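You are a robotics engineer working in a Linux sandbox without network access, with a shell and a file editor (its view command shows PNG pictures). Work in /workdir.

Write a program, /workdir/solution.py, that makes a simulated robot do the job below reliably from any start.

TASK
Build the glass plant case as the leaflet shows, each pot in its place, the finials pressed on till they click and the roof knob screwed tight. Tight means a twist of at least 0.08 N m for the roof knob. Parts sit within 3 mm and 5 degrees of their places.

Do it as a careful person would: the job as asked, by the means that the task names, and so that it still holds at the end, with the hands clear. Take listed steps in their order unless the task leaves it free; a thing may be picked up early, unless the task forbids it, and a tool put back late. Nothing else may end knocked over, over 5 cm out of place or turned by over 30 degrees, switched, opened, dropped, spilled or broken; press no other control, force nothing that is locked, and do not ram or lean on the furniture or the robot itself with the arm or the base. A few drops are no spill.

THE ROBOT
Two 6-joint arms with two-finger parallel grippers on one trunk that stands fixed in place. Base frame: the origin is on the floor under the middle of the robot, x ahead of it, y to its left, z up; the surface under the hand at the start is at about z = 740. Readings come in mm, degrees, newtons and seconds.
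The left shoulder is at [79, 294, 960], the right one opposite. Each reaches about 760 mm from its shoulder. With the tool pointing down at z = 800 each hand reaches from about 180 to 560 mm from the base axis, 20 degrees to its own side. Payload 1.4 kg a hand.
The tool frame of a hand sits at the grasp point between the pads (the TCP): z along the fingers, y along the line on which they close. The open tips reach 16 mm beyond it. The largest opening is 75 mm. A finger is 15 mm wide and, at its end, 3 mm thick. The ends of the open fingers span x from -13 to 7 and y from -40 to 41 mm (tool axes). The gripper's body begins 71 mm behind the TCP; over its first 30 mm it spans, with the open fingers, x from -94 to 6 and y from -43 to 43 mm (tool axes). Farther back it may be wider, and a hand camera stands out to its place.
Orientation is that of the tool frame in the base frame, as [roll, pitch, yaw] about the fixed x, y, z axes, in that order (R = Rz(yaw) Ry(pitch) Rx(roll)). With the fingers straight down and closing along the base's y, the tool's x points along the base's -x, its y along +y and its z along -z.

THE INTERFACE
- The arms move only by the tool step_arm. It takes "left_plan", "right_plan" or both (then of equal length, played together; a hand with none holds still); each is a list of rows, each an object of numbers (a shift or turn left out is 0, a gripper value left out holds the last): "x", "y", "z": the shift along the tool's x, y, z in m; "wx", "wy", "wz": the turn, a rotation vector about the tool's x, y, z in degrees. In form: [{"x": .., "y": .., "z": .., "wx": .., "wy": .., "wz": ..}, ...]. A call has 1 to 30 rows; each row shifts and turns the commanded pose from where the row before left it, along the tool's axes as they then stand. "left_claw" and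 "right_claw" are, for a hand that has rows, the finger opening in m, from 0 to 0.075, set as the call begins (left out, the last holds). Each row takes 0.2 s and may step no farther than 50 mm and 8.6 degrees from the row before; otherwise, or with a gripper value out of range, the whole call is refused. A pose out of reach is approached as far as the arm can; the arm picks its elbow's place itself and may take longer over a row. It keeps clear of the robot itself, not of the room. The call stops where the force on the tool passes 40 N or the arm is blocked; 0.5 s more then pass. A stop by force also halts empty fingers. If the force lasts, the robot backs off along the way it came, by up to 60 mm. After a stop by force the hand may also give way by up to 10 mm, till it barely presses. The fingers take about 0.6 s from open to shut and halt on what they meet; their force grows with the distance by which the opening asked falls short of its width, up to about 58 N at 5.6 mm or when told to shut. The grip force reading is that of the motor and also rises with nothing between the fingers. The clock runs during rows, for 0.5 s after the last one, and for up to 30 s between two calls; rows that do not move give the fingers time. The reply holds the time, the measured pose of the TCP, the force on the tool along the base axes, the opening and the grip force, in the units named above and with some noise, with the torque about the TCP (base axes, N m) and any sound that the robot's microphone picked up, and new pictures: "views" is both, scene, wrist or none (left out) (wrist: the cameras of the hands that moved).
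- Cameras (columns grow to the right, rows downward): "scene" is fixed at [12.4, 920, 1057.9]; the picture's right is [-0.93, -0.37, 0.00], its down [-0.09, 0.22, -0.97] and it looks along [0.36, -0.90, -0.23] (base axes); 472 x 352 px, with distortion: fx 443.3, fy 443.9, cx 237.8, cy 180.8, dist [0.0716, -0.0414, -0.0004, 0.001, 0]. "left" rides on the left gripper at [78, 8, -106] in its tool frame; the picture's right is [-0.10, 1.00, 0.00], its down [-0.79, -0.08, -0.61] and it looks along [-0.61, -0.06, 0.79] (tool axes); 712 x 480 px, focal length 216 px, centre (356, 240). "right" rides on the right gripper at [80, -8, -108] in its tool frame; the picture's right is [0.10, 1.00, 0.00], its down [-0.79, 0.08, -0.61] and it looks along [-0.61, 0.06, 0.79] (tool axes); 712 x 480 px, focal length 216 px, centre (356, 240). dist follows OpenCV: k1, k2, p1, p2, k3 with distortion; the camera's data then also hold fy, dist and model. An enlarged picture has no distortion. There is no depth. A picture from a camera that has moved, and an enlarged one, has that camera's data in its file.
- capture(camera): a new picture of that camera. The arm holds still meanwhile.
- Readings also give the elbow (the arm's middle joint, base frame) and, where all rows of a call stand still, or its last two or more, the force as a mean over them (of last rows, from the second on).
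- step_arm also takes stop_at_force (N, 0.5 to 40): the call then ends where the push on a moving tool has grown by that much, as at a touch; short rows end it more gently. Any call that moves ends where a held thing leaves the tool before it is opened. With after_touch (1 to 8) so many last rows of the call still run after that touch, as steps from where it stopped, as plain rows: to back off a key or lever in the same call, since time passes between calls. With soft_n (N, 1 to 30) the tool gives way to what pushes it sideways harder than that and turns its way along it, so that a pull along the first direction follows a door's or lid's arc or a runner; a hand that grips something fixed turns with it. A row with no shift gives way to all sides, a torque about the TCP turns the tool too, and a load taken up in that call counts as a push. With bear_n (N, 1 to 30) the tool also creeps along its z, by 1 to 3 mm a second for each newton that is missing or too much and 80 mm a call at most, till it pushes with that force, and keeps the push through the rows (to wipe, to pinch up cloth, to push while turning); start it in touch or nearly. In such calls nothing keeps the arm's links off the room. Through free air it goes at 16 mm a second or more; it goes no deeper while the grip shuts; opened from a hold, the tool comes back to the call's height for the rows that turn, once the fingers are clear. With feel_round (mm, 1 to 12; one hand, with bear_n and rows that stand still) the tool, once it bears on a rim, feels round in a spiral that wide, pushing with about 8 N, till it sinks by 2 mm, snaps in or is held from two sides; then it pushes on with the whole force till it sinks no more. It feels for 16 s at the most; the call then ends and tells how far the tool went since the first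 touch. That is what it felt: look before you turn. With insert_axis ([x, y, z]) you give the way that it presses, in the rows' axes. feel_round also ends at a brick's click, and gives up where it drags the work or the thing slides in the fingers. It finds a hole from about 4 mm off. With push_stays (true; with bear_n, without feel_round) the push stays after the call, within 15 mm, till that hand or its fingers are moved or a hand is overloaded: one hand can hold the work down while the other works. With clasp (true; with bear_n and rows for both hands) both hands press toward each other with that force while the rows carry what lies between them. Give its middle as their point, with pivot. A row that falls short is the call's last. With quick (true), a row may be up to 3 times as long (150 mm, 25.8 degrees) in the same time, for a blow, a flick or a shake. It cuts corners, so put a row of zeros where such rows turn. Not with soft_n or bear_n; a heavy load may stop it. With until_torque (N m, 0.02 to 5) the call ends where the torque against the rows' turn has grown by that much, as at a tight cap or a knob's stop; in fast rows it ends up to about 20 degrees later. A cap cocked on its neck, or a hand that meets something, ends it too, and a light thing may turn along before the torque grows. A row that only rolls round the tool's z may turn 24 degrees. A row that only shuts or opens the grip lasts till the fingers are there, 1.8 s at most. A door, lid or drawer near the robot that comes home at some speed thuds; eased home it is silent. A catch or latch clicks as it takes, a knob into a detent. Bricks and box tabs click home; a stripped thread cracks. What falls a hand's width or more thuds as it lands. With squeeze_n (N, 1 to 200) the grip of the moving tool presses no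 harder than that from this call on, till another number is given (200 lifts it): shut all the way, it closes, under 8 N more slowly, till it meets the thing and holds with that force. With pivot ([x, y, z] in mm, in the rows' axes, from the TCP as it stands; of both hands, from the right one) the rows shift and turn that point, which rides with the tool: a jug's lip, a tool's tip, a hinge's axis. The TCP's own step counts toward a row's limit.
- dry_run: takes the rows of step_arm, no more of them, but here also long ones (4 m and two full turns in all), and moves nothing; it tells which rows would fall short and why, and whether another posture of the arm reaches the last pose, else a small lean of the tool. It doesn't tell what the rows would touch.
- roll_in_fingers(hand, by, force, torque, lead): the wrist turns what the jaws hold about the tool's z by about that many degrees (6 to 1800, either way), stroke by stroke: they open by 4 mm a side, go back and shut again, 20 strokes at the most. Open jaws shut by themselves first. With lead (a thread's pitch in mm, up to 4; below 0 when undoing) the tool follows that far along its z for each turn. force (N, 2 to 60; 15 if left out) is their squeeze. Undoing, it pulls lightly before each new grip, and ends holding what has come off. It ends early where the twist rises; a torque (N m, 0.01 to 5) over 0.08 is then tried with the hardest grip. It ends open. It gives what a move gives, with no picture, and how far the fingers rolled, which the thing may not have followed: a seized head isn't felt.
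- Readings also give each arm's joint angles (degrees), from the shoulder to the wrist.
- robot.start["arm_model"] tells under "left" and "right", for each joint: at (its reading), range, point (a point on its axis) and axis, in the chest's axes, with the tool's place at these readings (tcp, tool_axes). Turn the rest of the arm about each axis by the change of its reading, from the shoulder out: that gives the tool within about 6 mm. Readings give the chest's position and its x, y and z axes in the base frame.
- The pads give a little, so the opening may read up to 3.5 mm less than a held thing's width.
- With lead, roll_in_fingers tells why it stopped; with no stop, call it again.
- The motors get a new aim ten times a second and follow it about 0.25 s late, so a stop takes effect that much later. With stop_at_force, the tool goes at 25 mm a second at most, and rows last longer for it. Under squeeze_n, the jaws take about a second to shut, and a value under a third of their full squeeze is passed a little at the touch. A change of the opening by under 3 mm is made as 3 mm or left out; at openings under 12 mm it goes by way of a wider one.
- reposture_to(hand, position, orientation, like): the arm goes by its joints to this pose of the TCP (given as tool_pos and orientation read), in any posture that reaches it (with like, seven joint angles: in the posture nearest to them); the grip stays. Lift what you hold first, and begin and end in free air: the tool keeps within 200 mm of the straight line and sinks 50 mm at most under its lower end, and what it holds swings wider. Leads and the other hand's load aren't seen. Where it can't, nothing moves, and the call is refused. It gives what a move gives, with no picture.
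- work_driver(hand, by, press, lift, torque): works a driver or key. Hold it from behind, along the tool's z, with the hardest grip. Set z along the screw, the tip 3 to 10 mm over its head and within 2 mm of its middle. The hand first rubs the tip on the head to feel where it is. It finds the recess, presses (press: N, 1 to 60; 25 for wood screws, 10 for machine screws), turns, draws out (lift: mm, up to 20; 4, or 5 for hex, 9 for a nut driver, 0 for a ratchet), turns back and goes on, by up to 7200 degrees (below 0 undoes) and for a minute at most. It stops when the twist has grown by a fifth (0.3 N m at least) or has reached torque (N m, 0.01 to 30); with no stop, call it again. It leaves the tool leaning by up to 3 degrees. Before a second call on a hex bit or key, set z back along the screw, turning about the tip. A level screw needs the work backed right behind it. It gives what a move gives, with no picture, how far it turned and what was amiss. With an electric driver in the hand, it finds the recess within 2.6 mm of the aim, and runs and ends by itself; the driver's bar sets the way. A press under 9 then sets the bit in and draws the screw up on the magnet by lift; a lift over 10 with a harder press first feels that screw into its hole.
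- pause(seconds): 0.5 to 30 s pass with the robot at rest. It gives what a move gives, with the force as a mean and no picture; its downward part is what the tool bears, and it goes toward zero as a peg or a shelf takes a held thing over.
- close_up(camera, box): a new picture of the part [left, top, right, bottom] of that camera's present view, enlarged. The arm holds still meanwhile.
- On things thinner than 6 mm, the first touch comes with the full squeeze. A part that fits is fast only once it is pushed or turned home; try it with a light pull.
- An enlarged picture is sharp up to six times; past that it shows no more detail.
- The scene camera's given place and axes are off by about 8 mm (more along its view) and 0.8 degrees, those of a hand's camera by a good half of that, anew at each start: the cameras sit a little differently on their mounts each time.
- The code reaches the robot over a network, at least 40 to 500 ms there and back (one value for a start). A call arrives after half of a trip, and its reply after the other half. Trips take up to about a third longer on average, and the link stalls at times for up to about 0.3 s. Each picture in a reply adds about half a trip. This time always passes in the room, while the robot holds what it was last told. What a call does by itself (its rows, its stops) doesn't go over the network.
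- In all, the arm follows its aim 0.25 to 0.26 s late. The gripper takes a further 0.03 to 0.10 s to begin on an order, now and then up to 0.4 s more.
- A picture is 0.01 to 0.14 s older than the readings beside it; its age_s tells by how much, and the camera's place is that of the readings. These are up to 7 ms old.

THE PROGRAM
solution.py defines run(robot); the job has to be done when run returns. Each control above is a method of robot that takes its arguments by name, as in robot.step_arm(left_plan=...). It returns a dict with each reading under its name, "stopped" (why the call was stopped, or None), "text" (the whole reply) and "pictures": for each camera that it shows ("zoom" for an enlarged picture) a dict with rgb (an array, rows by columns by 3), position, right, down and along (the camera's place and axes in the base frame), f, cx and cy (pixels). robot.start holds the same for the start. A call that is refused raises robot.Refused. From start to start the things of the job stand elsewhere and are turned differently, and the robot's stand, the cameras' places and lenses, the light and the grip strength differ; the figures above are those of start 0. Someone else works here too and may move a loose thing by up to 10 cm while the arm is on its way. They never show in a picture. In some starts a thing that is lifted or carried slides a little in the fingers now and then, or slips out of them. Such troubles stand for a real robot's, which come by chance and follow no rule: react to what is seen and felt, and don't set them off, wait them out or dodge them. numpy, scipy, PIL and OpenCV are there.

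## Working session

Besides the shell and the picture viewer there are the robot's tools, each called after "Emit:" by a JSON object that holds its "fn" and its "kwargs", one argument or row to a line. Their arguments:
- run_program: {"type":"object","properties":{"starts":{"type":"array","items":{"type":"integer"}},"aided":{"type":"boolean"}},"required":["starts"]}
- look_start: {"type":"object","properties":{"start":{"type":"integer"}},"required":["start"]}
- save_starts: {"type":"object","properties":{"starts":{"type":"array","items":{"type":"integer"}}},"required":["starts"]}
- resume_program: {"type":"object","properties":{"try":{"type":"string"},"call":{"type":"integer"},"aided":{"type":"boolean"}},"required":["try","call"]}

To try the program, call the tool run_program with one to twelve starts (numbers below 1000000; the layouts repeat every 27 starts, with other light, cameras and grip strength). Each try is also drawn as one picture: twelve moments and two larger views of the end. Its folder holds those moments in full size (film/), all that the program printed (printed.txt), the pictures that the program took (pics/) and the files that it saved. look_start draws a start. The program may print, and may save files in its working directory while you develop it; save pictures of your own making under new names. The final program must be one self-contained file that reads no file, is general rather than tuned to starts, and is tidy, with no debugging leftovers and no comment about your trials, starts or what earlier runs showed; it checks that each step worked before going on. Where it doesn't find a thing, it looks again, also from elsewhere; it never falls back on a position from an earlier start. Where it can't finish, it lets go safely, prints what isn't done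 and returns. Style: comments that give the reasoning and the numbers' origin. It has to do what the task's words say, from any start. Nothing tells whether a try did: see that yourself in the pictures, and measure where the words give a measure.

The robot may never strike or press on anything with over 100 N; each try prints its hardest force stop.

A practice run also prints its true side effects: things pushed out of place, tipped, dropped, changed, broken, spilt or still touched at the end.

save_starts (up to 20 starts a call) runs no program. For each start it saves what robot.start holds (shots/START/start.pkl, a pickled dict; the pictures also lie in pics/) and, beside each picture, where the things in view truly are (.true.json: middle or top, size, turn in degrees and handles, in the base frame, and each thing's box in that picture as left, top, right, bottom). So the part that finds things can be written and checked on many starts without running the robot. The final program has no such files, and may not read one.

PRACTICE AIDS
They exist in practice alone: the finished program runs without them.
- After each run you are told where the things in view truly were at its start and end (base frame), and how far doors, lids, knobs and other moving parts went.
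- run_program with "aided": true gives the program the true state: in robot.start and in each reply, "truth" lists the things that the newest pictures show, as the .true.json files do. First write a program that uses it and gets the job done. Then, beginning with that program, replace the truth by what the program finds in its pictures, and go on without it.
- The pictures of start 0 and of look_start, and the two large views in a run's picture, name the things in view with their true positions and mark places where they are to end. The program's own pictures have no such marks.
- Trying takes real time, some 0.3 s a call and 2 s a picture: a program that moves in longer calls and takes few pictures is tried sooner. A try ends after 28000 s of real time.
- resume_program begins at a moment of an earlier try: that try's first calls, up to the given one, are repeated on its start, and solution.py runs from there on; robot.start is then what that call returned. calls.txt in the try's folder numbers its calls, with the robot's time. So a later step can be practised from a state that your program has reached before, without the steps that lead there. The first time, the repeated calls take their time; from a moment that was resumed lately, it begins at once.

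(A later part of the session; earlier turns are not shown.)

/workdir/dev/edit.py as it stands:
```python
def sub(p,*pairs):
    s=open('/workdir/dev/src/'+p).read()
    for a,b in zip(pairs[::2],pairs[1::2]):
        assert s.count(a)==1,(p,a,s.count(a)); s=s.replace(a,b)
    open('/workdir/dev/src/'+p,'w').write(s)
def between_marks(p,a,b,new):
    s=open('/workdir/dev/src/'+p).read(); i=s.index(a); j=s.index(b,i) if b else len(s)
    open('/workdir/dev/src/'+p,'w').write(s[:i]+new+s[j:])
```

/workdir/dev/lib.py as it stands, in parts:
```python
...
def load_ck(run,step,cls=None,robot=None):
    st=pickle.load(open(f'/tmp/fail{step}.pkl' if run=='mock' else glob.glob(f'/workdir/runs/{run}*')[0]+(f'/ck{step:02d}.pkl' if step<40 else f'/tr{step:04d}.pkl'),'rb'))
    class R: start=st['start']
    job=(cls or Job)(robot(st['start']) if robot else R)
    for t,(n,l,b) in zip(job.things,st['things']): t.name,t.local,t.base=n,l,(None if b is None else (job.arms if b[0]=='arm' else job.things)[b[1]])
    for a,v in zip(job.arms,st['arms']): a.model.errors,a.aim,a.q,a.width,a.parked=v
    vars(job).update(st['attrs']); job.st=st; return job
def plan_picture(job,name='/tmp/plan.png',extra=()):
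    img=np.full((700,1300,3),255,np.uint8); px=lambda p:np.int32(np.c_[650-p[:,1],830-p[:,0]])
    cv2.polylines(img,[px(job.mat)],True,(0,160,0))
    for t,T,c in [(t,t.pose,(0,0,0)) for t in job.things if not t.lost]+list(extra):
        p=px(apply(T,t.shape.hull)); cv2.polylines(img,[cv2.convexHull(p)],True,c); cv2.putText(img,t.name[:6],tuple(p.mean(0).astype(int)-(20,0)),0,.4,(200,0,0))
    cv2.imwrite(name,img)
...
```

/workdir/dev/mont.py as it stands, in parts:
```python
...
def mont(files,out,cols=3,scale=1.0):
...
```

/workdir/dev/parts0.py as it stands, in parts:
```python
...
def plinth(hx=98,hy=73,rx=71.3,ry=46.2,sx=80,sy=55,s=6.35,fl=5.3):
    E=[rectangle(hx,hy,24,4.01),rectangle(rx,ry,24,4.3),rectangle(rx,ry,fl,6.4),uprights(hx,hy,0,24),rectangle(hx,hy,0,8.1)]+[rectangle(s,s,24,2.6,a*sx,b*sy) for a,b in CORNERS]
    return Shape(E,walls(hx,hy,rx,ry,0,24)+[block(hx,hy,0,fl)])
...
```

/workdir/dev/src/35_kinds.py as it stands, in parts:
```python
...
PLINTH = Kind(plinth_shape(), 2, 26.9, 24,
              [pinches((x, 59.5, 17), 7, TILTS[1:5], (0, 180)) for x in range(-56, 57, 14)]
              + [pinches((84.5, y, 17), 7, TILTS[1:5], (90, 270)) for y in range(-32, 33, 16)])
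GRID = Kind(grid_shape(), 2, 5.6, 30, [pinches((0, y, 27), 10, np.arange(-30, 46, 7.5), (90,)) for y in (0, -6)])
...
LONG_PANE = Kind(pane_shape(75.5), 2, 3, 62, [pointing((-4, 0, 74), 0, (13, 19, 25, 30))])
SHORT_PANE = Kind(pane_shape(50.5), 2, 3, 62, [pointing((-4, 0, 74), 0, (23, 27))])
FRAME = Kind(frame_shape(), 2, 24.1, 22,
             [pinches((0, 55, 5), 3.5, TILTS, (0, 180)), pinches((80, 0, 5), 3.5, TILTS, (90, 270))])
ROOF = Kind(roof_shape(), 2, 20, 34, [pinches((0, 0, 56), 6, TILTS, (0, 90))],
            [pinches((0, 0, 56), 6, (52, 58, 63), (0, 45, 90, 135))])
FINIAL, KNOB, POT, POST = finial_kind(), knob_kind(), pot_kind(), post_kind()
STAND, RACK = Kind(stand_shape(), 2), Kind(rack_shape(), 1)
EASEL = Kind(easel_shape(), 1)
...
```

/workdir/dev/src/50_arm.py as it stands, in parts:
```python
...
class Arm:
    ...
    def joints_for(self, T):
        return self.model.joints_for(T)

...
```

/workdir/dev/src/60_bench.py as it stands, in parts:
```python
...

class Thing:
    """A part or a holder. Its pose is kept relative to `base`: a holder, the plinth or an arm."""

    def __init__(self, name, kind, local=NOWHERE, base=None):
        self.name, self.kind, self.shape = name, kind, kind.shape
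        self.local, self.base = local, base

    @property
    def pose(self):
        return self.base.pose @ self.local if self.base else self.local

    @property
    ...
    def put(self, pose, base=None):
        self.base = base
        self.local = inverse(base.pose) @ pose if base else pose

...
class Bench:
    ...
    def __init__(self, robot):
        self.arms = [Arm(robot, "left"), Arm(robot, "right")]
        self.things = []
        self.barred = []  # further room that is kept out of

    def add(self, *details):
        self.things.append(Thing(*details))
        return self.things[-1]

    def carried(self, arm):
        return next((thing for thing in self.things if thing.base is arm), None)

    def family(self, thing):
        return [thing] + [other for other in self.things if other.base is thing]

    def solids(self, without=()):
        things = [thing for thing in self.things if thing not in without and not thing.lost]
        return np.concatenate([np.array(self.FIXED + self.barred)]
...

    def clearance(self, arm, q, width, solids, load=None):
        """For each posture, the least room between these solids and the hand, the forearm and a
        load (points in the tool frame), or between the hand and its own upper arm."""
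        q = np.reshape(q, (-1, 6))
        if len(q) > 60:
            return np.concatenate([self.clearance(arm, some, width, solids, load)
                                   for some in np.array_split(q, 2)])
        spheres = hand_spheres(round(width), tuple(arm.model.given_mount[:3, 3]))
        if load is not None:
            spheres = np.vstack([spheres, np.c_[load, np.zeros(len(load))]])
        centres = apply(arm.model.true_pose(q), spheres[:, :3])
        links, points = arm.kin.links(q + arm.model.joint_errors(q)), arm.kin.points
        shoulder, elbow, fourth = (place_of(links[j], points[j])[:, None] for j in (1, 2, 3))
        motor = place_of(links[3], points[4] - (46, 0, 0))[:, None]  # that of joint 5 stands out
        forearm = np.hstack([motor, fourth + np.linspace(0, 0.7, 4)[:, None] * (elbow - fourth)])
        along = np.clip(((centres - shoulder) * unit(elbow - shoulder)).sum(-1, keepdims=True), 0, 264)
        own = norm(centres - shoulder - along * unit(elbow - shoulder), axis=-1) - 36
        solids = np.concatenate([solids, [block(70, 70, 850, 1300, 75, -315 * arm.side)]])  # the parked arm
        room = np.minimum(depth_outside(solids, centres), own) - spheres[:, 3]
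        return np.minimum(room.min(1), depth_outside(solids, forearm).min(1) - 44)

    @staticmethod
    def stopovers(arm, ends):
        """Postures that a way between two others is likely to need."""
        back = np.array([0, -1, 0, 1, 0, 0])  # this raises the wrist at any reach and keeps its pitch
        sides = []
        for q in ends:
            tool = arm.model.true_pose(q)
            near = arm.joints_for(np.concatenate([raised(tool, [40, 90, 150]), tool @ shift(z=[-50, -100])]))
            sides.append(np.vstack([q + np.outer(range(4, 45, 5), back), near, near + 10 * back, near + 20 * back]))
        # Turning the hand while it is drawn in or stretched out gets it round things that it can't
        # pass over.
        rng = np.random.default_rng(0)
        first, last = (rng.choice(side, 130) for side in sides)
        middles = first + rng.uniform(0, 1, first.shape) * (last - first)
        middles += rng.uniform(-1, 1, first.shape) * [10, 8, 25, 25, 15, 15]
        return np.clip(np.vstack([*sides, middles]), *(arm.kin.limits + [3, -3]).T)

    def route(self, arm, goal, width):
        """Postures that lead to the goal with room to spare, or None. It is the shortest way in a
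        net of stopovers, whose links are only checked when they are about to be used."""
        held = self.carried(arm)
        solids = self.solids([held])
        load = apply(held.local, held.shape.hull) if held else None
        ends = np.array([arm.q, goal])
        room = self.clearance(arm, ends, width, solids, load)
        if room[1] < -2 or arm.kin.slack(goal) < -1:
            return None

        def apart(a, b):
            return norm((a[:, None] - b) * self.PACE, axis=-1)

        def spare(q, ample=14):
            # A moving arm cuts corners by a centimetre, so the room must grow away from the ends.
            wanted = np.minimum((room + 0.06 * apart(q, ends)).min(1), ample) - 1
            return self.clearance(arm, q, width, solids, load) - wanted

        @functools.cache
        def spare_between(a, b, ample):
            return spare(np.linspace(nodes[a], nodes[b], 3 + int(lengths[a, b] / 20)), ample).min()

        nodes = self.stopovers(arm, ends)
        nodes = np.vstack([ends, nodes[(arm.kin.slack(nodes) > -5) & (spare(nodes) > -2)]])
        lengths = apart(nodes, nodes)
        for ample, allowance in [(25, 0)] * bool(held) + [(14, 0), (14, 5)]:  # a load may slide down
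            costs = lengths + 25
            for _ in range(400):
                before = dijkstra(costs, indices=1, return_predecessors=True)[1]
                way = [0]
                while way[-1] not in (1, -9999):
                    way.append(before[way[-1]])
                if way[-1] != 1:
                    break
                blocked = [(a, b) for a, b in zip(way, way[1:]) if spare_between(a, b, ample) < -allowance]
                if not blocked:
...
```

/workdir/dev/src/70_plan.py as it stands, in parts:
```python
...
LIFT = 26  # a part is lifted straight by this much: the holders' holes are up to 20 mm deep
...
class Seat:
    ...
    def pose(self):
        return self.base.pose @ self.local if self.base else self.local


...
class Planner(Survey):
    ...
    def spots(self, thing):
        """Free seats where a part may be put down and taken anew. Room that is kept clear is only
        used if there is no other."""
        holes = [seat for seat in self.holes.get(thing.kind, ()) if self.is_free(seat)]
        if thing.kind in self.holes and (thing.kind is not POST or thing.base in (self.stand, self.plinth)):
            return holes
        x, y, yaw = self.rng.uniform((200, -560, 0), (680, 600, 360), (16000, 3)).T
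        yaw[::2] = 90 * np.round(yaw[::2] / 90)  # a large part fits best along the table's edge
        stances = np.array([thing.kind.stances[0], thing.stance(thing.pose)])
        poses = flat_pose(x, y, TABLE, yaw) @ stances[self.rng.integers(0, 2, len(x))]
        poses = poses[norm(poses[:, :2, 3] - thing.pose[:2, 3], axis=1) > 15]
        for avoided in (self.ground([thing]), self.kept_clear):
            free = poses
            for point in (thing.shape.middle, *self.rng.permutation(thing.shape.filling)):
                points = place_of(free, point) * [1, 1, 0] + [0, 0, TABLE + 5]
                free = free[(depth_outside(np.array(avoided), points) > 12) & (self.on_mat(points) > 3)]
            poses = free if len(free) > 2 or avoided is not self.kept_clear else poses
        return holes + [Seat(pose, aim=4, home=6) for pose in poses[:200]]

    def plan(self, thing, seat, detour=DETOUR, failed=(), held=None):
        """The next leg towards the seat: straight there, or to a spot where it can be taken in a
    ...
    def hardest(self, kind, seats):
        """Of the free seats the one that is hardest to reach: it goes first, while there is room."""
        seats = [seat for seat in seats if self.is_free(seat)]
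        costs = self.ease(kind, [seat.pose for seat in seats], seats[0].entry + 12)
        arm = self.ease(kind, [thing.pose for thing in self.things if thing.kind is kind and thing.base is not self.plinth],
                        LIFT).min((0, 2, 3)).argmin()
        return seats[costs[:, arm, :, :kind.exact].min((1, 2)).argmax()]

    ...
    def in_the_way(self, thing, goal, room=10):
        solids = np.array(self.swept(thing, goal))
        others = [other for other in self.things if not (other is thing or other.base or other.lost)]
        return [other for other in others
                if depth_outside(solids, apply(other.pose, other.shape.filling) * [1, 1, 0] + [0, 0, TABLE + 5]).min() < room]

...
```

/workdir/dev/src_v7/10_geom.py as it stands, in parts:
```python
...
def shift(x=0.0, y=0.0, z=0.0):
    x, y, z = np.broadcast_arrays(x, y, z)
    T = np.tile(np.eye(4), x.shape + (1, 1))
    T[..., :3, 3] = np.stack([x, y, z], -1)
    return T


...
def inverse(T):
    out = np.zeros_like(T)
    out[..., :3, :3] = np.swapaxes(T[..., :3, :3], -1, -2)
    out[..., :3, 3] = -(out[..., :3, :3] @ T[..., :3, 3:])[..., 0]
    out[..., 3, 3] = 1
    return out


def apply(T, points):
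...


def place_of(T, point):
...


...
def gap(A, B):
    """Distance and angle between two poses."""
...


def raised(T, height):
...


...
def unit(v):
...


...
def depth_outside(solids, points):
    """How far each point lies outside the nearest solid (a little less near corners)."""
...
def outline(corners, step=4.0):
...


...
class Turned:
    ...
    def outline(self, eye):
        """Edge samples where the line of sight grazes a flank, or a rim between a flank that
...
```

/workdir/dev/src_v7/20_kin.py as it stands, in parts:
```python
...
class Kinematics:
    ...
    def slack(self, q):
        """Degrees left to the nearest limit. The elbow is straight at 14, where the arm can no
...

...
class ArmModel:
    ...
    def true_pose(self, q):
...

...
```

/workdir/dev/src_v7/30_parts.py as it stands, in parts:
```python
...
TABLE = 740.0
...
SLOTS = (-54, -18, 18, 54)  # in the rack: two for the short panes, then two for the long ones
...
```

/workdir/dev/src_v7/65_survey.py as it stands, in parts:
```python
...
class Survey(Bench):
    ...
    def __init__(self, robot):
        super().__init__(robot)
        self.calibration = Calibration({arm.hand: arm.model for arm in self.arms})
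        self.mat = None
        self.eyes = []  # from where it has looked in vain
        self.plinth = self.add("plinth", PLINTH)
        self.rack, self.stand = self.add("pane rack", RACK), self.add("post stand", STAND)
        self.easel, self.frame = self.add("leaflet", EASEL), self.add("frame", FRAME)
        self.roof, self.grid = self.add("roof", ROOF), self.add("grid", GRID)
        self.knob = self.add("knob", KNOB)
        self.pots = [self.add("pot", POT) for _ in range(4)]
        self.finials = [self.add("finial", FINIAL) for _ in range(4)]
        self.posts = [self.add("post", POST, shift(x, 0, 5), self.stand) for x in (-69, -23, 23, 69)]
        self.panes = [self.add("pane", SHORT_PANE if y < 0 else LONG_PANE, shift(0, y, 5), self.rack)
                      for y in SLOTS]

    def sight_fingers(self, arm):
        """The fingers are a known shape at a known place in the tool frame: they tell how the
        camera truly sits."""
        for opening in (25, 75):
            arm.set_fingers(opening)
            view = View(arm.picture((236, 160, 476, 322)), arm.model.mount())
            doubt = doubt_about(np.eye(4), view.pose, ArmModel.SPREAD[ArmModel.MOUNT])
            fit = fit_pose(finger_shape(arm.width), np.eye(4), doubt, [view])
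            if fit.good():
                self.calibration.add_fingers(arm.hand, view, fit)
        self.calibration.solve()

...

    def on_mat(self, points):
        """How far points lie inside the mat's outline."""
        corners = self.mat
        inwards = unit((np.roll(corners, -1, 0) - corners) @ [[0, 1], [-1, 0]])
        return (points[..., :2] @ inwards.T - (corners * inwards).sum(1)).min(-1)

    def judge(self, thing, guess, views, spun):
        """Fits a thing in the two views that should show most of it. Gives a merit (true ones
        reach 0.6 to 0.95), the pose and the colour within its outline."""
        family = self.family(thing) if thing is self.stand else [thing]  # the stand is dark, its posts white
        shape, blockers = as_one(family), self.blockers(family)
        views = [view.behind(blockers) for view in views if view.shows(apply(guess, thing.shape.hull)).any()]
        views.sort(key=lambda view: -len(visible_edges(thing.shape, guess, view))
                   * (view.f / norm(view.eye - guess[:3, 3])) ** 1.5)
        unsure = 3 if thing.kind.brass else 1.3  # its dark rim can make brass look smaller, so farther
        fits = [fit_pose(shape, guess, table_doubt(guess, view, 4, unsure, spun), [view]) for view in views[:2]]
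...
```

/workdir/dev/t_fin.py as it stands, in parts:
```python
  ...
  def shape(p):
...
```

```bash
cd /workdir/dev; cp -r src src_v8; cat edit.py; cat lib.py | head -70; sed -n 1,251p src/10_geom.py | grep -n "^def \|^[A-Z_]* =" | cut -c1-140
```

```text
def sub(p,*pairs):
    s=open('/workdir/dev/src/'+p).read()
    for a,b in zip(pairs[::2],pairs[1::2]):
        assert s.count(a)==1,(p,a,s.count(a)); s=s.replace(a,b)
    open('/workdir/dev/src/'+p,'w').write(s)
def between_marks(p,a,b,new):
    s=open('/workdir/dev/src/'+p).read(); i=s.index(a); j=s.index(b,i) if b else len(s)
    open('/workdir/dev/src/'+p,'w').write(s[:i]+new+s[j:])
import os,glob
os.environ.setdefault('OMP_NUM_THREADS','1'); os.environ.setdefault('OPENBLAS_NUM_THREADS','1')
import pickle,sys,time
sys.path.insert(0,'/workdir/dev')
for f in sorted(glob.glob('/workdir/dev/src/[0-8]*.py')): exec(compile(open(f).read(),f,'exec'))
from mont import mont
np.set_printoptions(precision=2,suppress=True,linewidth=200)
def load_ck(run,step,cls=None,robot=None):
    st=pickle.load(open(f'/tmp/fail{step}.pkl' if run=='mock' else glob.glob(f'/workdir/runs/{run}*')[0]+(f'/ck{step:02d}.pkl' if step<40 else f'/tr{step:04d}.pkl'),'rb'))
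    class R: start=st['start']
    job=(cls or Job)(robot(st['start']) if robot else R)
    for t,(n,l,b) in zip(job.things,st['things']): t.name,t.local,t.base=n,l,(None if b is None else (job.arms if b[0]=='arm' else job.things)[b[1]])
    for a,v in zip(job.arms,st['arms']): a.model.errors,a.aim,a.q,a.width,a.parked=v
    vars(job).update(st['attrs']); job.st=st; return job
def plan_picture(job,name='/tmp/plan.png',extra=()):
    img=np.full((700,1300,3),255,np.uint8); px=lambda p:np.int32(np.c_[650-p[:,1],830-p[:,0]])
    cv2.polylines(img,[px(job.mat)],True,(0,160,0))
    for t,T,c in [(t,t.pose,(0,0,0)) for t in job.things if not t.lost]+list(extra):
        p=px(apply(T,t.shape.hull)); cv2.polylines(img,[cv2.convexHull(p)],True,c); cv2.putText(img,t.name[:6],tuple(p.mean(0).astype(int)-(20,0)),0,.4,(200,0,0))
    cv2.imwrite(name,img)
import json
def view_of(run,call,job,hand,width=50):
    d=glob.glob(f'/workdir/runs/{run}*')[0]; calls=[int(l.split()[0]) for l in open(d+'/calls.txt') if 'close_up' in l]
    files=sorted(glob.glob(d+'/pics/*_zoom.png'),key=lambda f:int(os.path.basename(f).split('_')[0])); d=files[calls.index(call)-len(calls)][:-4]
    p=json.load(open(d+'.json')); p['rgb']=np.ascontiguousarray(cv2.imread(d+'.png')[:,:,::-1])
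    arm=job.arms[hand=='right']; arm.q=arm.kin.joints_for(camera_pose(p)@inverse(arm.model.given_mount))
    return View(p,arm.pose@arm.model.mount(),hand_solids(width)@inverse(arm.pose))
def drawn(view,shape,T,reach=2):
    img=np.ascontiguousarray(view.rgb[:,:,::-1]); E=visible_edges(shape,T,view)
    if len(E):
        px,n,_=edge_slopes(view,T,E); o,f=view.edge_offsets(px,n,reach)
        for (u,v),ok in zip(px,f&(abs(o)<1.1)): cv2.circle(img,(int(round(u*8)),int(round(v*8))),7,(255,0,255) if ok else (255,255,0),-1,cv2.LINE_AA,3)
    return img
10:def shift(x=0.0, y=0.0, z=0.0):
17:def turn(axis, degrees):
25:def flat_pose(x, y, z, yaw):
29:def inverse(T):
37:def apply(T, points):
41:def place_of(T, point):
45:def from_vector(v):
53:def to_vector(T):
58:def between(A, B, part):
63:def gap(A, B):
69:def raised(T, height):
73:def yaw_of(T):
77:def lean_of(T):
81:def unit(v):
86:def wrapped(degrees):
90:def bearing(way):
94:def combinations(*choices):
98:def pointing(point, heading=0.0, tilt=0.0, side=0.0, back=0.0):
107:PLANES = 10
110:def solid(planes):
114:def box(x0, x1, y0, y1, z0, z1):
120:def block(half_x, half_y, z0, z1, x=0.0, y=0.0):
124:def walls(outer_x, outer_y, inner_x, inner_y, z0, z1):
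130:def cone(r0, z0, r1, z1):
139:def bar(a, b, half):
148:def depth_outside(solids, points):
160:def hidden(solids, eye, points, grow):
178:def line(a, b, step=4.0):
187:def outline(corners, step=4.0):
191:CORNERS = ((1, 1), (-1, 1), (-1, -1), (1, -1))
194:def rectangle(half_x, half_y, z, step=4.0, x=0.0, y=0.0):
198:def uprights(half_x, half_y, z0, z1, step=4.0):
203:def circle(radius, z, count=24, x=0.0, y=0.0):
239:def moved_edges(T, edges):
```

```bash
cd /workdir/dev; cat xdev.py 2>/dev/null | head -150 || ls src; ls; ls src
```

```text
# ======================= development harness (never in the final file) =======================
import pickle,time,os,traceback,json
np.set_printoptions(precision=2,suppress=True,linewidth=200)
CFG=json.load(open('/workdir/dev/cfg.json'))
T0=time.time(); LOGF=open('trace.txt','w'); PICS=[0]
def log(*a): print('[%d %.0fs]'%(Proxy.calls,time.time()-T0),*a,file=LOGF,flush=True)
class Proxy:
    calls=0
    def __init__(s,robot,start): s.robot,s.start,s.Refused=robot,start,robot.Refused
    def __getattr__(s,name):
        f=getattr(s.robot,name)
        def call(**k):
            r=f(**k); Proxy.calls+=1; Proxy.last=r
            extra=[l for l in r['text'].split('\n') if not l.startswith(('left_','right_','clock','chest','left joints','right joints','stops so far'))] if name!='close_up' else []
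            if r.get('stopped') or extra: log('  !',name,r.get('stopped'),extra)
            return r
        return call
def state(job):
    ref=lambda b:None if b is None else ('arm',job.arms.index(b)) if b in job.arms else ('thing',job.things.index(b))
    return dict(things=[(t.name,t.local,ref(t.base)) for t in job.things],arms=[(a.model.errors,a.aim,a.q,a.width,a.parked) for a in job.arms],
        attrs={k:v for k,v in vars(job).items() if k in('mat','barred','kept_clear','coming','front','rack_home')},start=job.arms[0].robot.start,calls=Proxy.calls)
def restore(job,st):
    for t,(n,l,b) in zip(job.things,st['things']): t.name,t.local,t.base=n,l,(None if b is None else (job.arms if b[0]=='arm' else job.things)[b[1]])
    for a,v in zip(job.arms,st['arms']): a.model.errors,a.aim,a.q,a.width,a.parked=v
    if job.roof.base: job.roof.local[2,3]=137
    vars(job).update(st['attrs'])
def drawn(view,shape,T):
    img=np.ascontiguousarray(view.rgb[:,:,::-1]); E=visible_edges(shape,T,view)
    if len(E):
        px,n,_=edge_slopes(view,T,E); o,f=view.edge_offsets(px,n,2)
        for (u,v),ok in zip(px,f&(abs(o)<1.1)): cv2.circle(img,(int(round(u*8)),int(round(v*8))),7,(255,0,255) if ok else (255,255,0),-1,cv2.LINE_AA,3)
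    return img
_fit=fit_pose; WHO=['']
def fit_pose(shape,guess,doubt,views,rough=True):
    f=_fit(shape,guess,doubt,views,rough)
    if WHO[0]:
        PICS[0]+=1; d=shift(*guess[:3,3]); d=to_vector(inverse(d)@f.pose@inverse(guess)@d)
        log('   fit#%d'%PICS[0],WHO[0],'sh %.2f n %d su %.1f'%(f.share,f.count,f.surprise),'d',d,'sd',f.spread)
        cv2.imwrite('f%03d.jpg'%PICS[0],np.hstack([drawn(v,shape,f.pose) for v in views]))
        if CFG.get('keep'): pickle.dump((guess,doubt,[(v.rgb,v.f,v.centre,v.pose,v.blockers) for v in views],WHO[0],f.pose),open('f%03d.pkl'%PICS[0],'wb'))
    return f
def wrap(cls,name,before=None,after=None):
    f=getattr(cls,name)
    def g(self,*a,**k):
        if before: before(self,*a,**k)
        try: r=f(self,*a,**k)
        finally:
            if name in('see','lift_clear','check_seated'): WHO[0]=''
        if after: after(self,r,*a,**k)
        return r
    setattr(cls,name,g)
def _leg(s,l,t=None,*a,**k):
    if l is None: return log(' no leg')
    t=t if isinstance(t,Thing) else s.plinth; A=t.pose@l.grip; B=l.seat.pose@l.spin@l.grip
    log(' leg',t.name,l.arm.hand,'from',A[:3,3].round(),'lean %.0f'%(180-lean_of(A)),'to',B[:3,3].round(),'lean %.0f'%(180-lean_of(B)),l.seat.base.name if l.seat.base else 'table')
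wrap(Job,'plan',after=_leg); wrap(Job,'best_site',after=_leg)
wrap(Job,'see',before=lambda s,things,*a,**k:WHO.__setitem__(0,things[0].name+('(held)' if things[0].base in s.arms else '')))
wrap(Job,'lift_clear',before=lambda s,arm,t,*a:WHO.__setitem__(0,t.name+'(lifted)'))
wrap(Job,'check_seated',before=lambda s,arm,t,*a:WHO.__setitem__(0,t.name+'(seated)'))
wrap(Job,'came_along',after=lambda s,r,*a:r and log('  CAME ALONG'))
wrap(Job,'lower',after=lambda s,h,arm,*a:log('  lowered h %.1f lag %.1f'%(h,arm.lag),'F',arm.force))
wrap(Job,'look_at',after=lambda s,v,p,*a,**k:log('  look',np.round(p)))
wrap(Job,'find',after=lambda s,r,things,*a:log(' find',things[0].name,r,*[np.round(t.middle[:2]) for t in things]))
wrap(Job,'judge',after=lambda s,r,t,g,views,*a:len(views)==1 and r[0]>.3 and log('    judge',t.name,'%.2f'%r[0],r[1][:3,3],r[2]))
def _knob(s,r,arm,knob):
    log('  first turn done, joints',arm.q,'F',arm.force,'Tz',arm.twist)
    if CFG.get('moves'):
        try: g=s.see_both(arm,knob,s.seats[KNOB]); log('  knob rel seat',to_vector(inverse(g)@knob.pose))
        except Trouble: pass
wrap(Job,'start_thread',before=lambda s,arm,knob:log('  first turn from',arm.q),after=_knob)
wrap(Job,'see_both',after=lambda s,g,arm,t,seat:CFG.get('moves') and log('   rel seat',place_of(inverse(g)@t.pose,(0,0,0))))
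_tr=Trouble.__init__
class Halt(Exception): pass
NTR=[0]; JOB=[None]
def _trouble(s,*a):
    log('  TROUBLE',*a); _tr(s,*a); NTR[0]+='no hand can' not in a[0]
    pickle.dump(state(JOB[0]),open('tr%04d.pkl'%Proxy.calls,'wb'))
    if NTR[0]>=CFG.get('halt',999): raise Halt(*a)
Trouble.__init__=_trouble
def _play(a,r,rows,opening=None,**k):
    if CFG.get('moves'): log('      mv',len(rows),'at',a.pose[:3,3],'lag',a.pose[:3,3]-a.aimed[:3,3],'rot %.1f'%gap(a.pose,a.aimed)[1],'F',a.force,'w',a.width,'Tz',a.twist)
wrap(Arm,'play',after=_play)
DROP=str(CFG.get('drop','')).split(',')
def _drop(s,r,t,leg):
    n=t.name.split()[-1]
    if n in DROP and t.base is leg.arm:
        DROP.remove(n); log('  DROP',t.name); leg.arm.held_width=200; leg.arm.play([np.zeros(6)]*2,leg.arm.width+9)
wrap(Job,'take',after=_drop)
def run(robot):
    st=pickle.load(open(CFG['ck'],'rb')) if CFG.get('ck') and robot.start['clock']>0 else None

    log('begin',time.strftime('%H:%M:%S'))
    job=JOB[0]=Job(Proxy(robot,st['start'] if st else robot.start)); first=0
    if st: restore(job,st); Proxy.calls=st['calls']; first=st['step']
    try:
        for i,(name,step) in enumerate(list(job.steps())+[('end',lambda:None)]):
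            if i<first: continue
            pickle.dump(dict(state(job),step=i),open('ck%02d.pkl'%i,'wb')); log('STEP',i,name)
            if i>=CFG.get('until',99): break
            if CFG.get('extra') and i==CFG.get('extra_at',first): exec(open(CFG['extra']).read(),dict(globals(),job=job)); break
            step()
        print('reached step',i,'calls',Proxy.calls,'real %.0f'%(time.time()-T0),'cpu %.0f'%time.process_time())
    except Exception: print('step',i,name,'call',Proxy.calls,traceback.format_exc()[-700:])
a_.py
allmock.sh
base.py
build.py
cal.pkl
calls.py
cfg.json
cfg.py
e1.py
e2.py
edit.py
err3.pkl
exp1.py
exp2.py
exp3.py
fit0.py
held.py
layouts.py
lib.py
m_cal.py
m_cal2.py
m_finger.py
m_parts.py
m_plat.py
m_plinth.py
m_small.py
meas.py
mkworlds.py
mock.py
mont.py
ortho.py
parts0.py
py
shapefit.py
showlog.py
src
src_v1
src_v2
src_v3
src_v4
src_v5
src_v6
src_v7
src_v8
sum.sh
t1.py
t2.py
t_a.py
t_b2.py
t_brass.py
t_cal.py
t_cal2.py
t_det.py
t_det2.py
t_fin.py
t_first.py
t_fit.py
t_fit2.py
t_fp.py
t_fp2.py
t_hang.py
t_hang2.py
t_hold.py
t_kin.py
t_knobseat.py
t_kp.py
t_lift.py
t_mem.py
t_pot.py
t_rack.py
t_rake.py
t_route.py
t_self.py
t_site.py
t_sur.py
t_w.py
tr.sh
worlds
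x1.py
x2.py
x3.py
x_err.py
xcommon.py
xdev.py
00_head.py
10_geom.py
20_kin.py
30_parts.py
35_kinds.py
40_vision.py
42_search.py
45_calib.py
50_arm.py
60_bench.py
65_survey.py
70_plan.py
75_hands.py
80_job.py
```

```bash
cd /workdir/dev; sed -n 55,160p src/10_geom.py; sed -n 1,128p src/20_kin.py | grep -n "def " ; cat mock.py | head -90
```

```text
    return np.concatenate([T[..., :3, 3], turned], -1)


def between(A, B, part):
    """The poses that lie the given parts of the straight way from A to B."""
    return A @ from_vector(np.multiply.outer(part, to_vector(inverse(A) @ B)))


def gap(A, B):
    """Distance and angle between two poses."""
    v = to_vector(inverse(A) @ B)
    return norm(v[..., :3], axis=-1), norm(v[..., 3:], axis=-1)


def raised(T, height):
    return shift(z=height) @ T


def yaw_of(T):
    return bearing(T[..., 0])


def lean_of(T):
    return np.degrees(np.arccos(np.clip(T[..., 2, 2], -1, 1)))


def unit(v):
    v = np.asarray(v, float)
    return v / (norm(v, axis=-1, keepdims=True) + 1e-12)


def wrapped(degrees):
    return (degrees + 180) % 360 - 180


def bearing(way):
    return np.degrees(np.arctan2(way[..., 1], way[..., 0]))


def combinations(*choices):
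    return np.array(list(itertools.product(*choices)), float).T


def pointing(point, heading=0.0, tilt=0.0, side=0.0, back=0.0):
    """The tool, `back` mm short of a point: upright with its camera behind it as seen along the
    heading, then with its tips swung ahead by `tilt` and to the left by `side`."""
    return (shift(*point) @ turn(Z_AXIS, heading) @ turn(Y_AXIS, np.negative(tilt)) @ turn(X_AXIS, side)
            @ turn(Y_AXIS, 180) @ shift(z=np.negative(back)))


# A convex solid is a list of planes (nx, ny, nz, d) with n . p + d < 0 inside. All solids have
# the same number of planes, padded by repeats, so that many can be tested at once.
PLANES = 10


def solid(planes):
    return np.resize(np.asarray(planes, float), (PLANES, 4))


def box(x0, x1, y0, y1, z0, z1):
    (x0, x1), (y0, y1), (z0, z1) = sorted((x0, x1)), sorted((y0, y1)), sorted((z0, z1))
    return solid([[-1, 0, 0, x0], [1, 0, 0, -x1], [0, -1, 0, y0], [0, 1, 0, -y1],
                  [0, 0, -1, z0], [0, 0, 1, -z1]])


def block(half_x, half_y, z0, z1, x=0.0, y=0.0):
    return box(x - half_x, x + half_x, y - half_y, y + half_y, z0, z1)


def walls(outer_x, outer_y, inner_x, inner_y, z0, z1):
    """The four sides of a rectangular ring."""
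    return ([box(-outer_x, outer_x, s * inner_y, s * outer_y, z0, z1) for s in (1, -1)]
            + [box(s * inner_x, s * outer_x, -outer_y, outer_y, z0, z1) for s in (1, -1)])


def cone(r0, z0, r1, z1):
    """An eight-sided stand-in for a truncated cone about z, with its corners on the circles."""
    a = np.radians(np.arange(8) * 45.0)
    r0, r1 = r0 * np.cos(np.pi / 8), r1 * np.cos(np.pi / 8)
    slope = (r1 - r0) / (z1 - z0)
    sides = np.c_[np.cos(a), np.sin(a), np.full(8, -slope), np.full(8, slope * z0 - r0)]
    return solid(np.vstack([sides / np.hypot(1, slope), [0, 0, -1, z0], [0, 0, 1, -z1]]))


def bar(a, b, half):
    """A square bar from point a to point b."""
    along = unit(np.subtract(b, a))
    side = unit(np.cross(along, Z_AXIS if abs(along[2]) < 0.9 else X_AXIS))
    T = shift(*a)
    T[:3, :3] = np.c_[side, np.cross(along, side), along]
    return block(half, half, 0, norm(np.subtract(b, a))) @ inverse(T)


def depth_outside(solids, points):
    """How far each point lies outside the nearest solid (a little less near corners)."""
    if len(solids) == 0:
        return np.full(points.shape[:-1], 1e3)
    flat = np.c_[points.reshape(-1, 3), np.ones(points.size // 3)].astype(np.float32)
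    planes = np.swapaxes(solids, 0, 1).astype(np.float32)
    worst = planes[0] @ flat.T
    for plane in planes[1:]:
        np.maximum(worst, plane @ flat.T, out=worst)
    return worst.min(0).reshape(points.shape[:-1])


def hidden(solids, eye, points, grow):
12:    def __init__(self, model, chest):
31:    def links(self, q):
42:    def forward(self, q):
45:    def joints_for(self, T):
71:    def slack(self, q):
77:    def gravity(self, q):
106:    def __init__(self, kinematics, mount):
111:    def mount(self):
114:    def foot(self):
118:    def joint_errors(self, q):
122:    def true_pose(self, q):
125:    def joints_for(self, T):
"""planner dry run: ideal robot, perfect sight.  python3 mock.py [v] [bad=0.05] starts..."""
from lib import *
import lib,traceback
from layouts import truth
V='v' in sys.argv; OPT=dict(a.split('=') for a in sys.argv[1:] if '=' in a); BAD=float(OPT.get('bad',0)); SEED=int(OPT.get('seed',0))
rng=np.random.default_rng(SEED); NOTES=[]; JOB=[None]; STEP=['']
def note(*a):
    s=' '.join(map(str,a))
    if 'no hand can' not in s and 'made up' not in s and 'lost its' not in s and 'look_for' not in s: NOTES.append(STEP[0]+':'+s)
    if V: print('   ##',s,flush=True)
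def log(*a):
    if V: print(*a,flush=True)
class Robot:
    class Refused(Exception): pass
    def __init__(s,start):
        s.start=start; s.r={k:v for k,v in start.items() if k!='pictures'}; s.cmd={}; s.clock=0; s.pics=0; s.calls=0; s.rolled=0
        for h in('left','right'):
            T=shift(*start[h+'_tool_pos']); T[:3,:3]=Rotation.from_euler('xyz',start[h+'_orientation'],degrees=True).as_matrix(); s.cmd[h]=T
    def step_arm(s,**k):
        job=JOB[0]; h='left' if 'left_plan' in k else 'right'; arm=job.arms[h=='right']; rows=k[h+'_plan']; assert 1<=len(rows)<=30
        poses=[s.cmd[h]]; s.r['text']=''; s.r['stopped']=None
        for r in rows:
            v=np.array([r[x] for x in('x','y','z','wx','wy','wz')])*([1e3]*3+[1]*3)
            if norm(v[:3])>50 or norm(v[3:])>8.6: raise s.Refused('row %s'%v)
            poses.append(poses[-1]@from_vector(v))
        s.cmd[h]=poses[-1]; s.clock+=.2*len(rows)+.8; s.calls+=1
        q=arm.kin.joints_for(np.array(poses)); T=arm.model.true_pose(q[-1]); tcp=T[:3,3]
        near=min((t for t in job.things if not t.lost and len(t.kind.grips)),key=lambda t:depth_outside(t.shape.solids@inverse(t.pose),apply(T,[(0,0,8),(0,0,12)])).min())
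        if h+'_claw' in k:
            w=1000*k[h+'_claw']; s.clock+=.4
            if w<1 and depth_outside(near.shape.solids@inverse(near.pose),apply(T,[(0,0,8),(0,0,12)])).min()<3: w=near.kind.width-.5
            s.r[h+'_width']=w
        held=job.carried(arm)
        if held and held.name.split()[-1] in OPT.get('drop','') and held not in job.dropped and rng.random()<.3: job.dropped.append(held); job.fell.append(held); s.r[h+'_width']=0.; log('  SLIP')
        if held and BAD and rng.random()<BAD/4: s.r[h+'_width']=0.; log('  SLIP')
        if 'until_torque' in k: s.rolled+=gap(poses[0],poses[-1])[1]
        s.r[h+'_ft_torque']=[0,0,.5*(s.rolled>2100)]
        if arm.kin.slack(q).min()<-9: note('joint limit',h,round(arm.kin.slack(q).min()))
        fam=job.family(job.dragged)+[near] if job.dragging else []
        room=job.clearance(arm,q,s.r[h+'_width'],job.solids([held]+(fam if job.dragging else [near]))).min()
        if room<-4: note('room',h,round(room),culprit(job,arm,q,s.r[h+'_width'],[held]+(fam if job.dragging else [near]))[1],tcp.round())
        s.r[h+'_tool_pos']=list(s.cmd[h][:3,3]); s.r[h+'_orientation']=list(Rotation.from_matrix(s.cmd[h][:3,:3]).as_euler('xyz',degrees=True))
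        return dict(s.r)
    def close_up(s,camera,box):
        s.pics+=1; l,t,r,b=box; z=712/(r-l); assert 0<=l+1e-6 and r<=712.001 and 0<=t+1e-6 and b<=480.001,box
        return dict(pictures=dict(zoom=dict(f=216*z,cx=(356-l)*z,cy=(240-t)*z,size=(712,round((b-t)*z)))))
class GeoView(View):
    def __init__(s,p,pose,blockers=()):
        s.f=p['f']; s.centre=np.array([p['cx'],p['cy']])-.5; s.size=np.array(p['size']); s.pose,s.eye=pose,pose[:3,3]; s.blockers=np.reshape(blockers,(-1,PLANES,4))
lib.View=GeoView
def fit(shape,guess,doubt,views,rough=True):
    n=sum(len(visible_edges(shape,guess,v)) for v in views)
    return Fit(guess,.9,int(.8*n))
lib.fit_pose=fit; lib.outline_colours=lambda *a:np.array([BRASS]); lib.brassiness=lambda *a:1.
class NoSearch:
    def __init__(s,*a): pass
lib.Search=NoSearch
_tr=Trouble.__init__
def _t(s,*a): note('TROUBLE',*a); _tr(s,*a)
Trouble.__init__=_t
class Mock(Job):
    dragging=False; legs=0
    def survey(s): pass
    def route(s,*a): s.lastgo=a; return super().route(*a)
    def judge(s,t,guess,views,spun):
        if s.moved.get(t) is not None: guess=s.moved[t]; s.moved[t]=None; return .9,guess,None
        m,T,c=super().judge(t,guess,views,spun)
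        return m,(T if not BAD or t.base else shift(*rng.normal(0,1.2,2))@T),c
    def guesses(s,*a): return [(0.,NOWHERE,None)]
    def see(s,things,*a,**k):
        if rng.random()<BAD: raise Trouble('(made up) not seen')
        t=things[0].base if things[0].base in(s.stand,s.rack) else things[0]
        if not t.base and t is not s.plinth and rng.random()<BAD and t not in s.moved:
            for _ in range(30):
                a=rng.uniform(0,6.3); d=rng.uniform(30,100); c=shift(*t.middle); T=shift(d*np.cos(a),d*np.sin(a))@c@turn(Z_AXIS,rng.uniform(-15,15))@inverse(c)@t.pose
                m=place_of(T,t.shape.middle); far=lambda m:min(norm(m[:2]-a.kin.base) for a in s.arms)
                if set(s.in_the_way(Thing('',t.kind,T),T,8))<={t} and s.on_mat(apply(T,t.shape.filling)).min()>-10 and far(m)<max(far(t.middle),600) and s.clearance(s.leg.arm if s.leg else s.arms[0],(s.leg.arm if s.leg else s.arms[0]).q,50,np.concatenate([o.shape.solids@inverse(T@inverse(t.pose)@o.pose) for o in s.family(t)])).min()>10:
                    s.moved[t]=T; log('  MOVED',t.name,t.middle.round(),m.round()); raise Trouble('(made up) moved')
        return super().see(things,*a,**k)
    def look_for(s,things,near,*a,**k):
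        t=things[0]; s.look_at(np.array([*near[:2],750]),130); note('look_for',t.name)
        if t.kind in (LONG_PANE,SHORT_PANE) or not len(t.kind.grips) or t is s.plinth: return False
        for i in range(999):
            t.put(flat_pose(*(near[:2]+rng.normal(0,20+i,2)),740,rng.uniform(0,360))@t.kind.stances[-1 if t.kind is not FINIAL else 0])
            if not s.in_the_way(t,t.pose,3) and s.on_mat(t.middle)>0: break
        log('  FOUND',t.name,t.middle.round(),round(float(bearing(t.pose[:,2])))); return True
    def locate(s,t,seats=()):
        if t in s.fell: s.fell.remove(t); near=t.middle; t.put(NOWHERE); return s.look_for([t],near)
        return super().locate(t,seats)
    def lower(s,arm,thing,goal,seat):
```

```bash
cd /workdir/dev; cat > /tmp/e.py <<'EOF'
from edit import *
sub('60_bench.py',
'''        self.things = []
        self.barred = []  # further room that is kept out of
''','''        self.barred = []  # further room that is kept out of
        self.mat = None  # its corners
        self.things = []
        self.plinth = self.add("plinth", PLINTH)
        self.rack, self.stand = self.add("pane rack", RACK), self.add("post stand", STAND)
        self.easel, self.frame = self.add("leaflet", EASEL), self.add("frame", FRAME)
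        self.roof, self.grid = self.add("roof", ROOF), self.add("grid", GRID)
        self.knob = self.add("knob", KNOB)
        self.pots = [self.add("pot", POT) for _ in range(4)]
        self.finials = [self.add("finial", FINIAL) for _ in range(4)]
        self.posts = [self.add("post", POST, shift(x, 0, 5), self.stand) for x in (-69, -23, 23, 69)]
        self.panes = [self.add("pane", SHORT_PANE if y < 0 else LONG_PANE, shift(0, y, 5), self.rack)
                      for y in SLOTS]
''',
'''    def clearance(self, arm, q, width, solids, load=None):
''','''    def on_mat(self, points):
        """How far points lie inside the mat's outline."""
        corners = self.mat
        inwards = unit((np.roll(corners, -1, 0) - corners) @ [[0, 1], [-1, 0]])
        return (points[..., :2] @ inwards.T - (corners * inwards).sum(1)).min(-1)

    def hazard(self, points):
        """How likely a small round part is to be lost for good if it falls from these points:
        into the case, or off the table, since it rolls the farther the higher it falls."""
        beside = depth_outside([PLINTH.shape.bounds @ inverse(self.plinth.pose)], footprint(points))
        rolls = 10 + 0.4 * np.abs(points[..., 2] - TABLE)
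        return np.exp(-np.maximum(beside, 0) / 20) + np.exp(-np.maximum(self.on_mat(points), 0) / rolls)

    def clearance(self, arm, q, width, solids, load=None):
''',
'''    def route(self, arm, goal, width):
        """Postures that lead to the goal with room to spare, or None. It is the shortest way in a
        net of stopovers, whose links are only checked when they are about to be used."""
''','''    @staticmethod
    def low_stopovers(arm, ends):
        """Postures for carrying a part low over the mat and for raising it only beside its goal."""
        rng = np.random.default_rng(0)
        part = np.clip(rng.uniform(-0.2, 1.5, (500, 1)), 0, 1)
        tools = arm.model.true_pose(ends[0] + part * (ends[1] - ends[0]))
        tools[:, :2, 3] += rng.normal(0, 70, (500, 2))
        top = max(arm.model.true_pose(ends)[:, 2, 3].max(), TABLE + 80)
        tools[:, 2, 3] = np.clip(rng.uniform(TABLE + 20, top + 15, 500), TABLE + 45, top)
        q = arm.joints_for(tools)
        return q[arm.kin.slack(q) > 3]

    def route(self, arm, goal, width):
        """Postures that lead to the goal with room to spare, or None. It is the shortest way in a
        net of stopovers, whose links are only checked when they are about to be used. A small
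        round part is carried where a fall would do least harm."""
''',
'''        nodes = self.stopovers(arm, ends)
        nodes = np.vstack([ends, nodes[(arm.kin.slack(nodes) > -5) & (spare(nodes) > -2)]])
        lengths = apart(nodes, nodes)
''','''        rolls = held and held.kind.brass
        nodes = np.vstack([self.stopovers(arm, ends), self.low_stopovers(arm, ends) if rolls else ends[:0]])
        nodes = np.vstack([ends, nodes[(arm.kin.slack(nodes) > -5) & (spare(nodes) > -2)]])
        lengths = efforts = apart(nodes, nodes)
        if rolls:
            spots = arm.model.true_pose(nodes)[:, :3, 3]
            efforts = lengths * (1 + 2 * sum(self.hazard(spots + part * (spots[:, None] - spots))
                                             for part in np.linspace(0, 1, 6)))
''',
'''            costs = lengths + 25
''','''            costs = efforts + 25
''',
'''

class Thing:
''','''

def footprint(points):
    """The same points, brought down to just above the table."""
    return points * [1, 1, 0] + [0, 0, TABLE + 5]


class Thing:
''')
sub('65_survey.py','''        self.mat = None
''','')
between_marks('65_survey.py','        self.plinth = self.add("plinth"','\n    def sight_fingers','')
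between_marks('65_survey.py','    def on_mat(','    def judge(','')
sub('70_plan.py','place_of(free, point) * [1, 1, 0] + [0, 0, TABLE + 5]','footprint(place_of(free, point))',
'apply(other.pose, other.shape.filling) * [1, 1, 0] + [0, 0, TABLE + 5]','footprint(apply(other.pose, other.shape.filling))')
EOF
python3 /tmp/e.py 2>&1 || PYTHONPATH=. python3 /tmp/e.py
cat > t_low.py <<'EOF'
from lib import *
import lib,sys
imgs=[]
def path(job,arm,way):
    c=np.vstack([arm.q,way]); f=np.vstack([np.linspace(a,b,30) for a,b in zip(c,c[1:])]); P=arm.model.true_pose(f); d,a=gap(P[:-1],P[1:]); w=np.maximum(d,5.5*a)
    return P[:,:3,3],w.sum(),(job.hazard(P[1:,:3,3])*w).sum()
for spec in sys.argv[1:]:
    run,step=spec.split(':'); job=load_ck(run,int(step))
    loose=[t for t in job.finials if t.base is not job.plinth and not t.lost] if int(step)<22 else [job.knob]
    t=min(loose,key=lambda thing:min(norm(thing.middle-(*arm.kin.base,TABLE)) for arm in job.arms))
    seat=job.hardest(FINIAL,job.pins) if int(step)<22 else job.seats[KNOB]
    for _ in range(3):
        leg=job.plan(t,seat); arm=leg.arm
        if leg.seat is seat: break
        t.put(leg.seat.pose@leg.spin)
    tool=raised(t.pose@leg.grip,LIFT); arm.q=arm.joints_for(tool); t.local,t.base=inverse(leg.grip),arm
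    goal=arm.joints_for(raised(leg.seat.pose@leg.spin,leg.seat.entry+12)@leg.grip)
    plan_picture(job); img=cv2.imread('/tmp/plan.png'); out=[spec]
    for b,col in((False,(0,0,255)),(True,(255,0,0))):
        t.kind.brass=b; t0=time.time(); way=job.route(arm,goal,14); dt=time.time()-t0
        p,l,h=path(job,arm,way); out.append('n%d len %.0f haz %.0f t%.1f'%(len(way),l,h,dt))
        px=np.int32(np.c_[650-p[:,1],830-p[:,0]]); cv2.polylines(img,[px],False,col,2)
        for i in range(0,len(p),15): cv2.putText(img,'%d'%(p[i,2]-TABLE),tuple(px[i]+(3,-3)),0,.45,col)
    print(*out,flush=True); cv2.imwrite('/tmp/low%d.png'%len(imgs),img[130:700,150:1150]); imgs.append('/tmp/low%d.png'%len(imgs))
os.system('python3 mont.py /tmp/m.png 3 0.62 '+' '.join(imgs))
EOF
./py t_low.py 059_start82:18 059_start88:21 059_start83:18 059_start83:21 059_start84:19 059_start89:20 059_start90:21 059_start92:19 059_start92:23
```

```text
Traceback (most recent call last):
  File "/tmp/e.py", line 1, in <module>
    from edit import *
ModuleNotFoundError: No module named 'edit'
059_start82:18 n2 len 1170 haz 1034 t0.5 n4 len 1443 haz 406 t0.7
059_start88:21 n2 len 549 haz 156 t0.2 n3 len 524 haz 167 t1.3
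059_start83:18 n2 len 965 haz 549 t0.1 n3 len 1022 haz 125 t0.4
059_start83:21 n2 len 923 haz 306 t0.1 n3 len 1061 haz 218 t0.4
059_start84:19 n2 len 1120 haz 881 t0.3 n6 len 1301 haz 195 t1.3
059_start89:20 n2 len 1064 haz 348 t0.1 n3 len 950 haz 276 t0.6
059_start90:21 n2 len 749 haz 368 t0.3 n4 len 772 haz 270 t0.6
059_start92:19 n2 len 741 haz 212 t0.1 n6 len 646 haz 113 t1.3
059_start92:23 n2 len 454 haz 165 t0.1 n2 len 454 haz 165 t0.2
```

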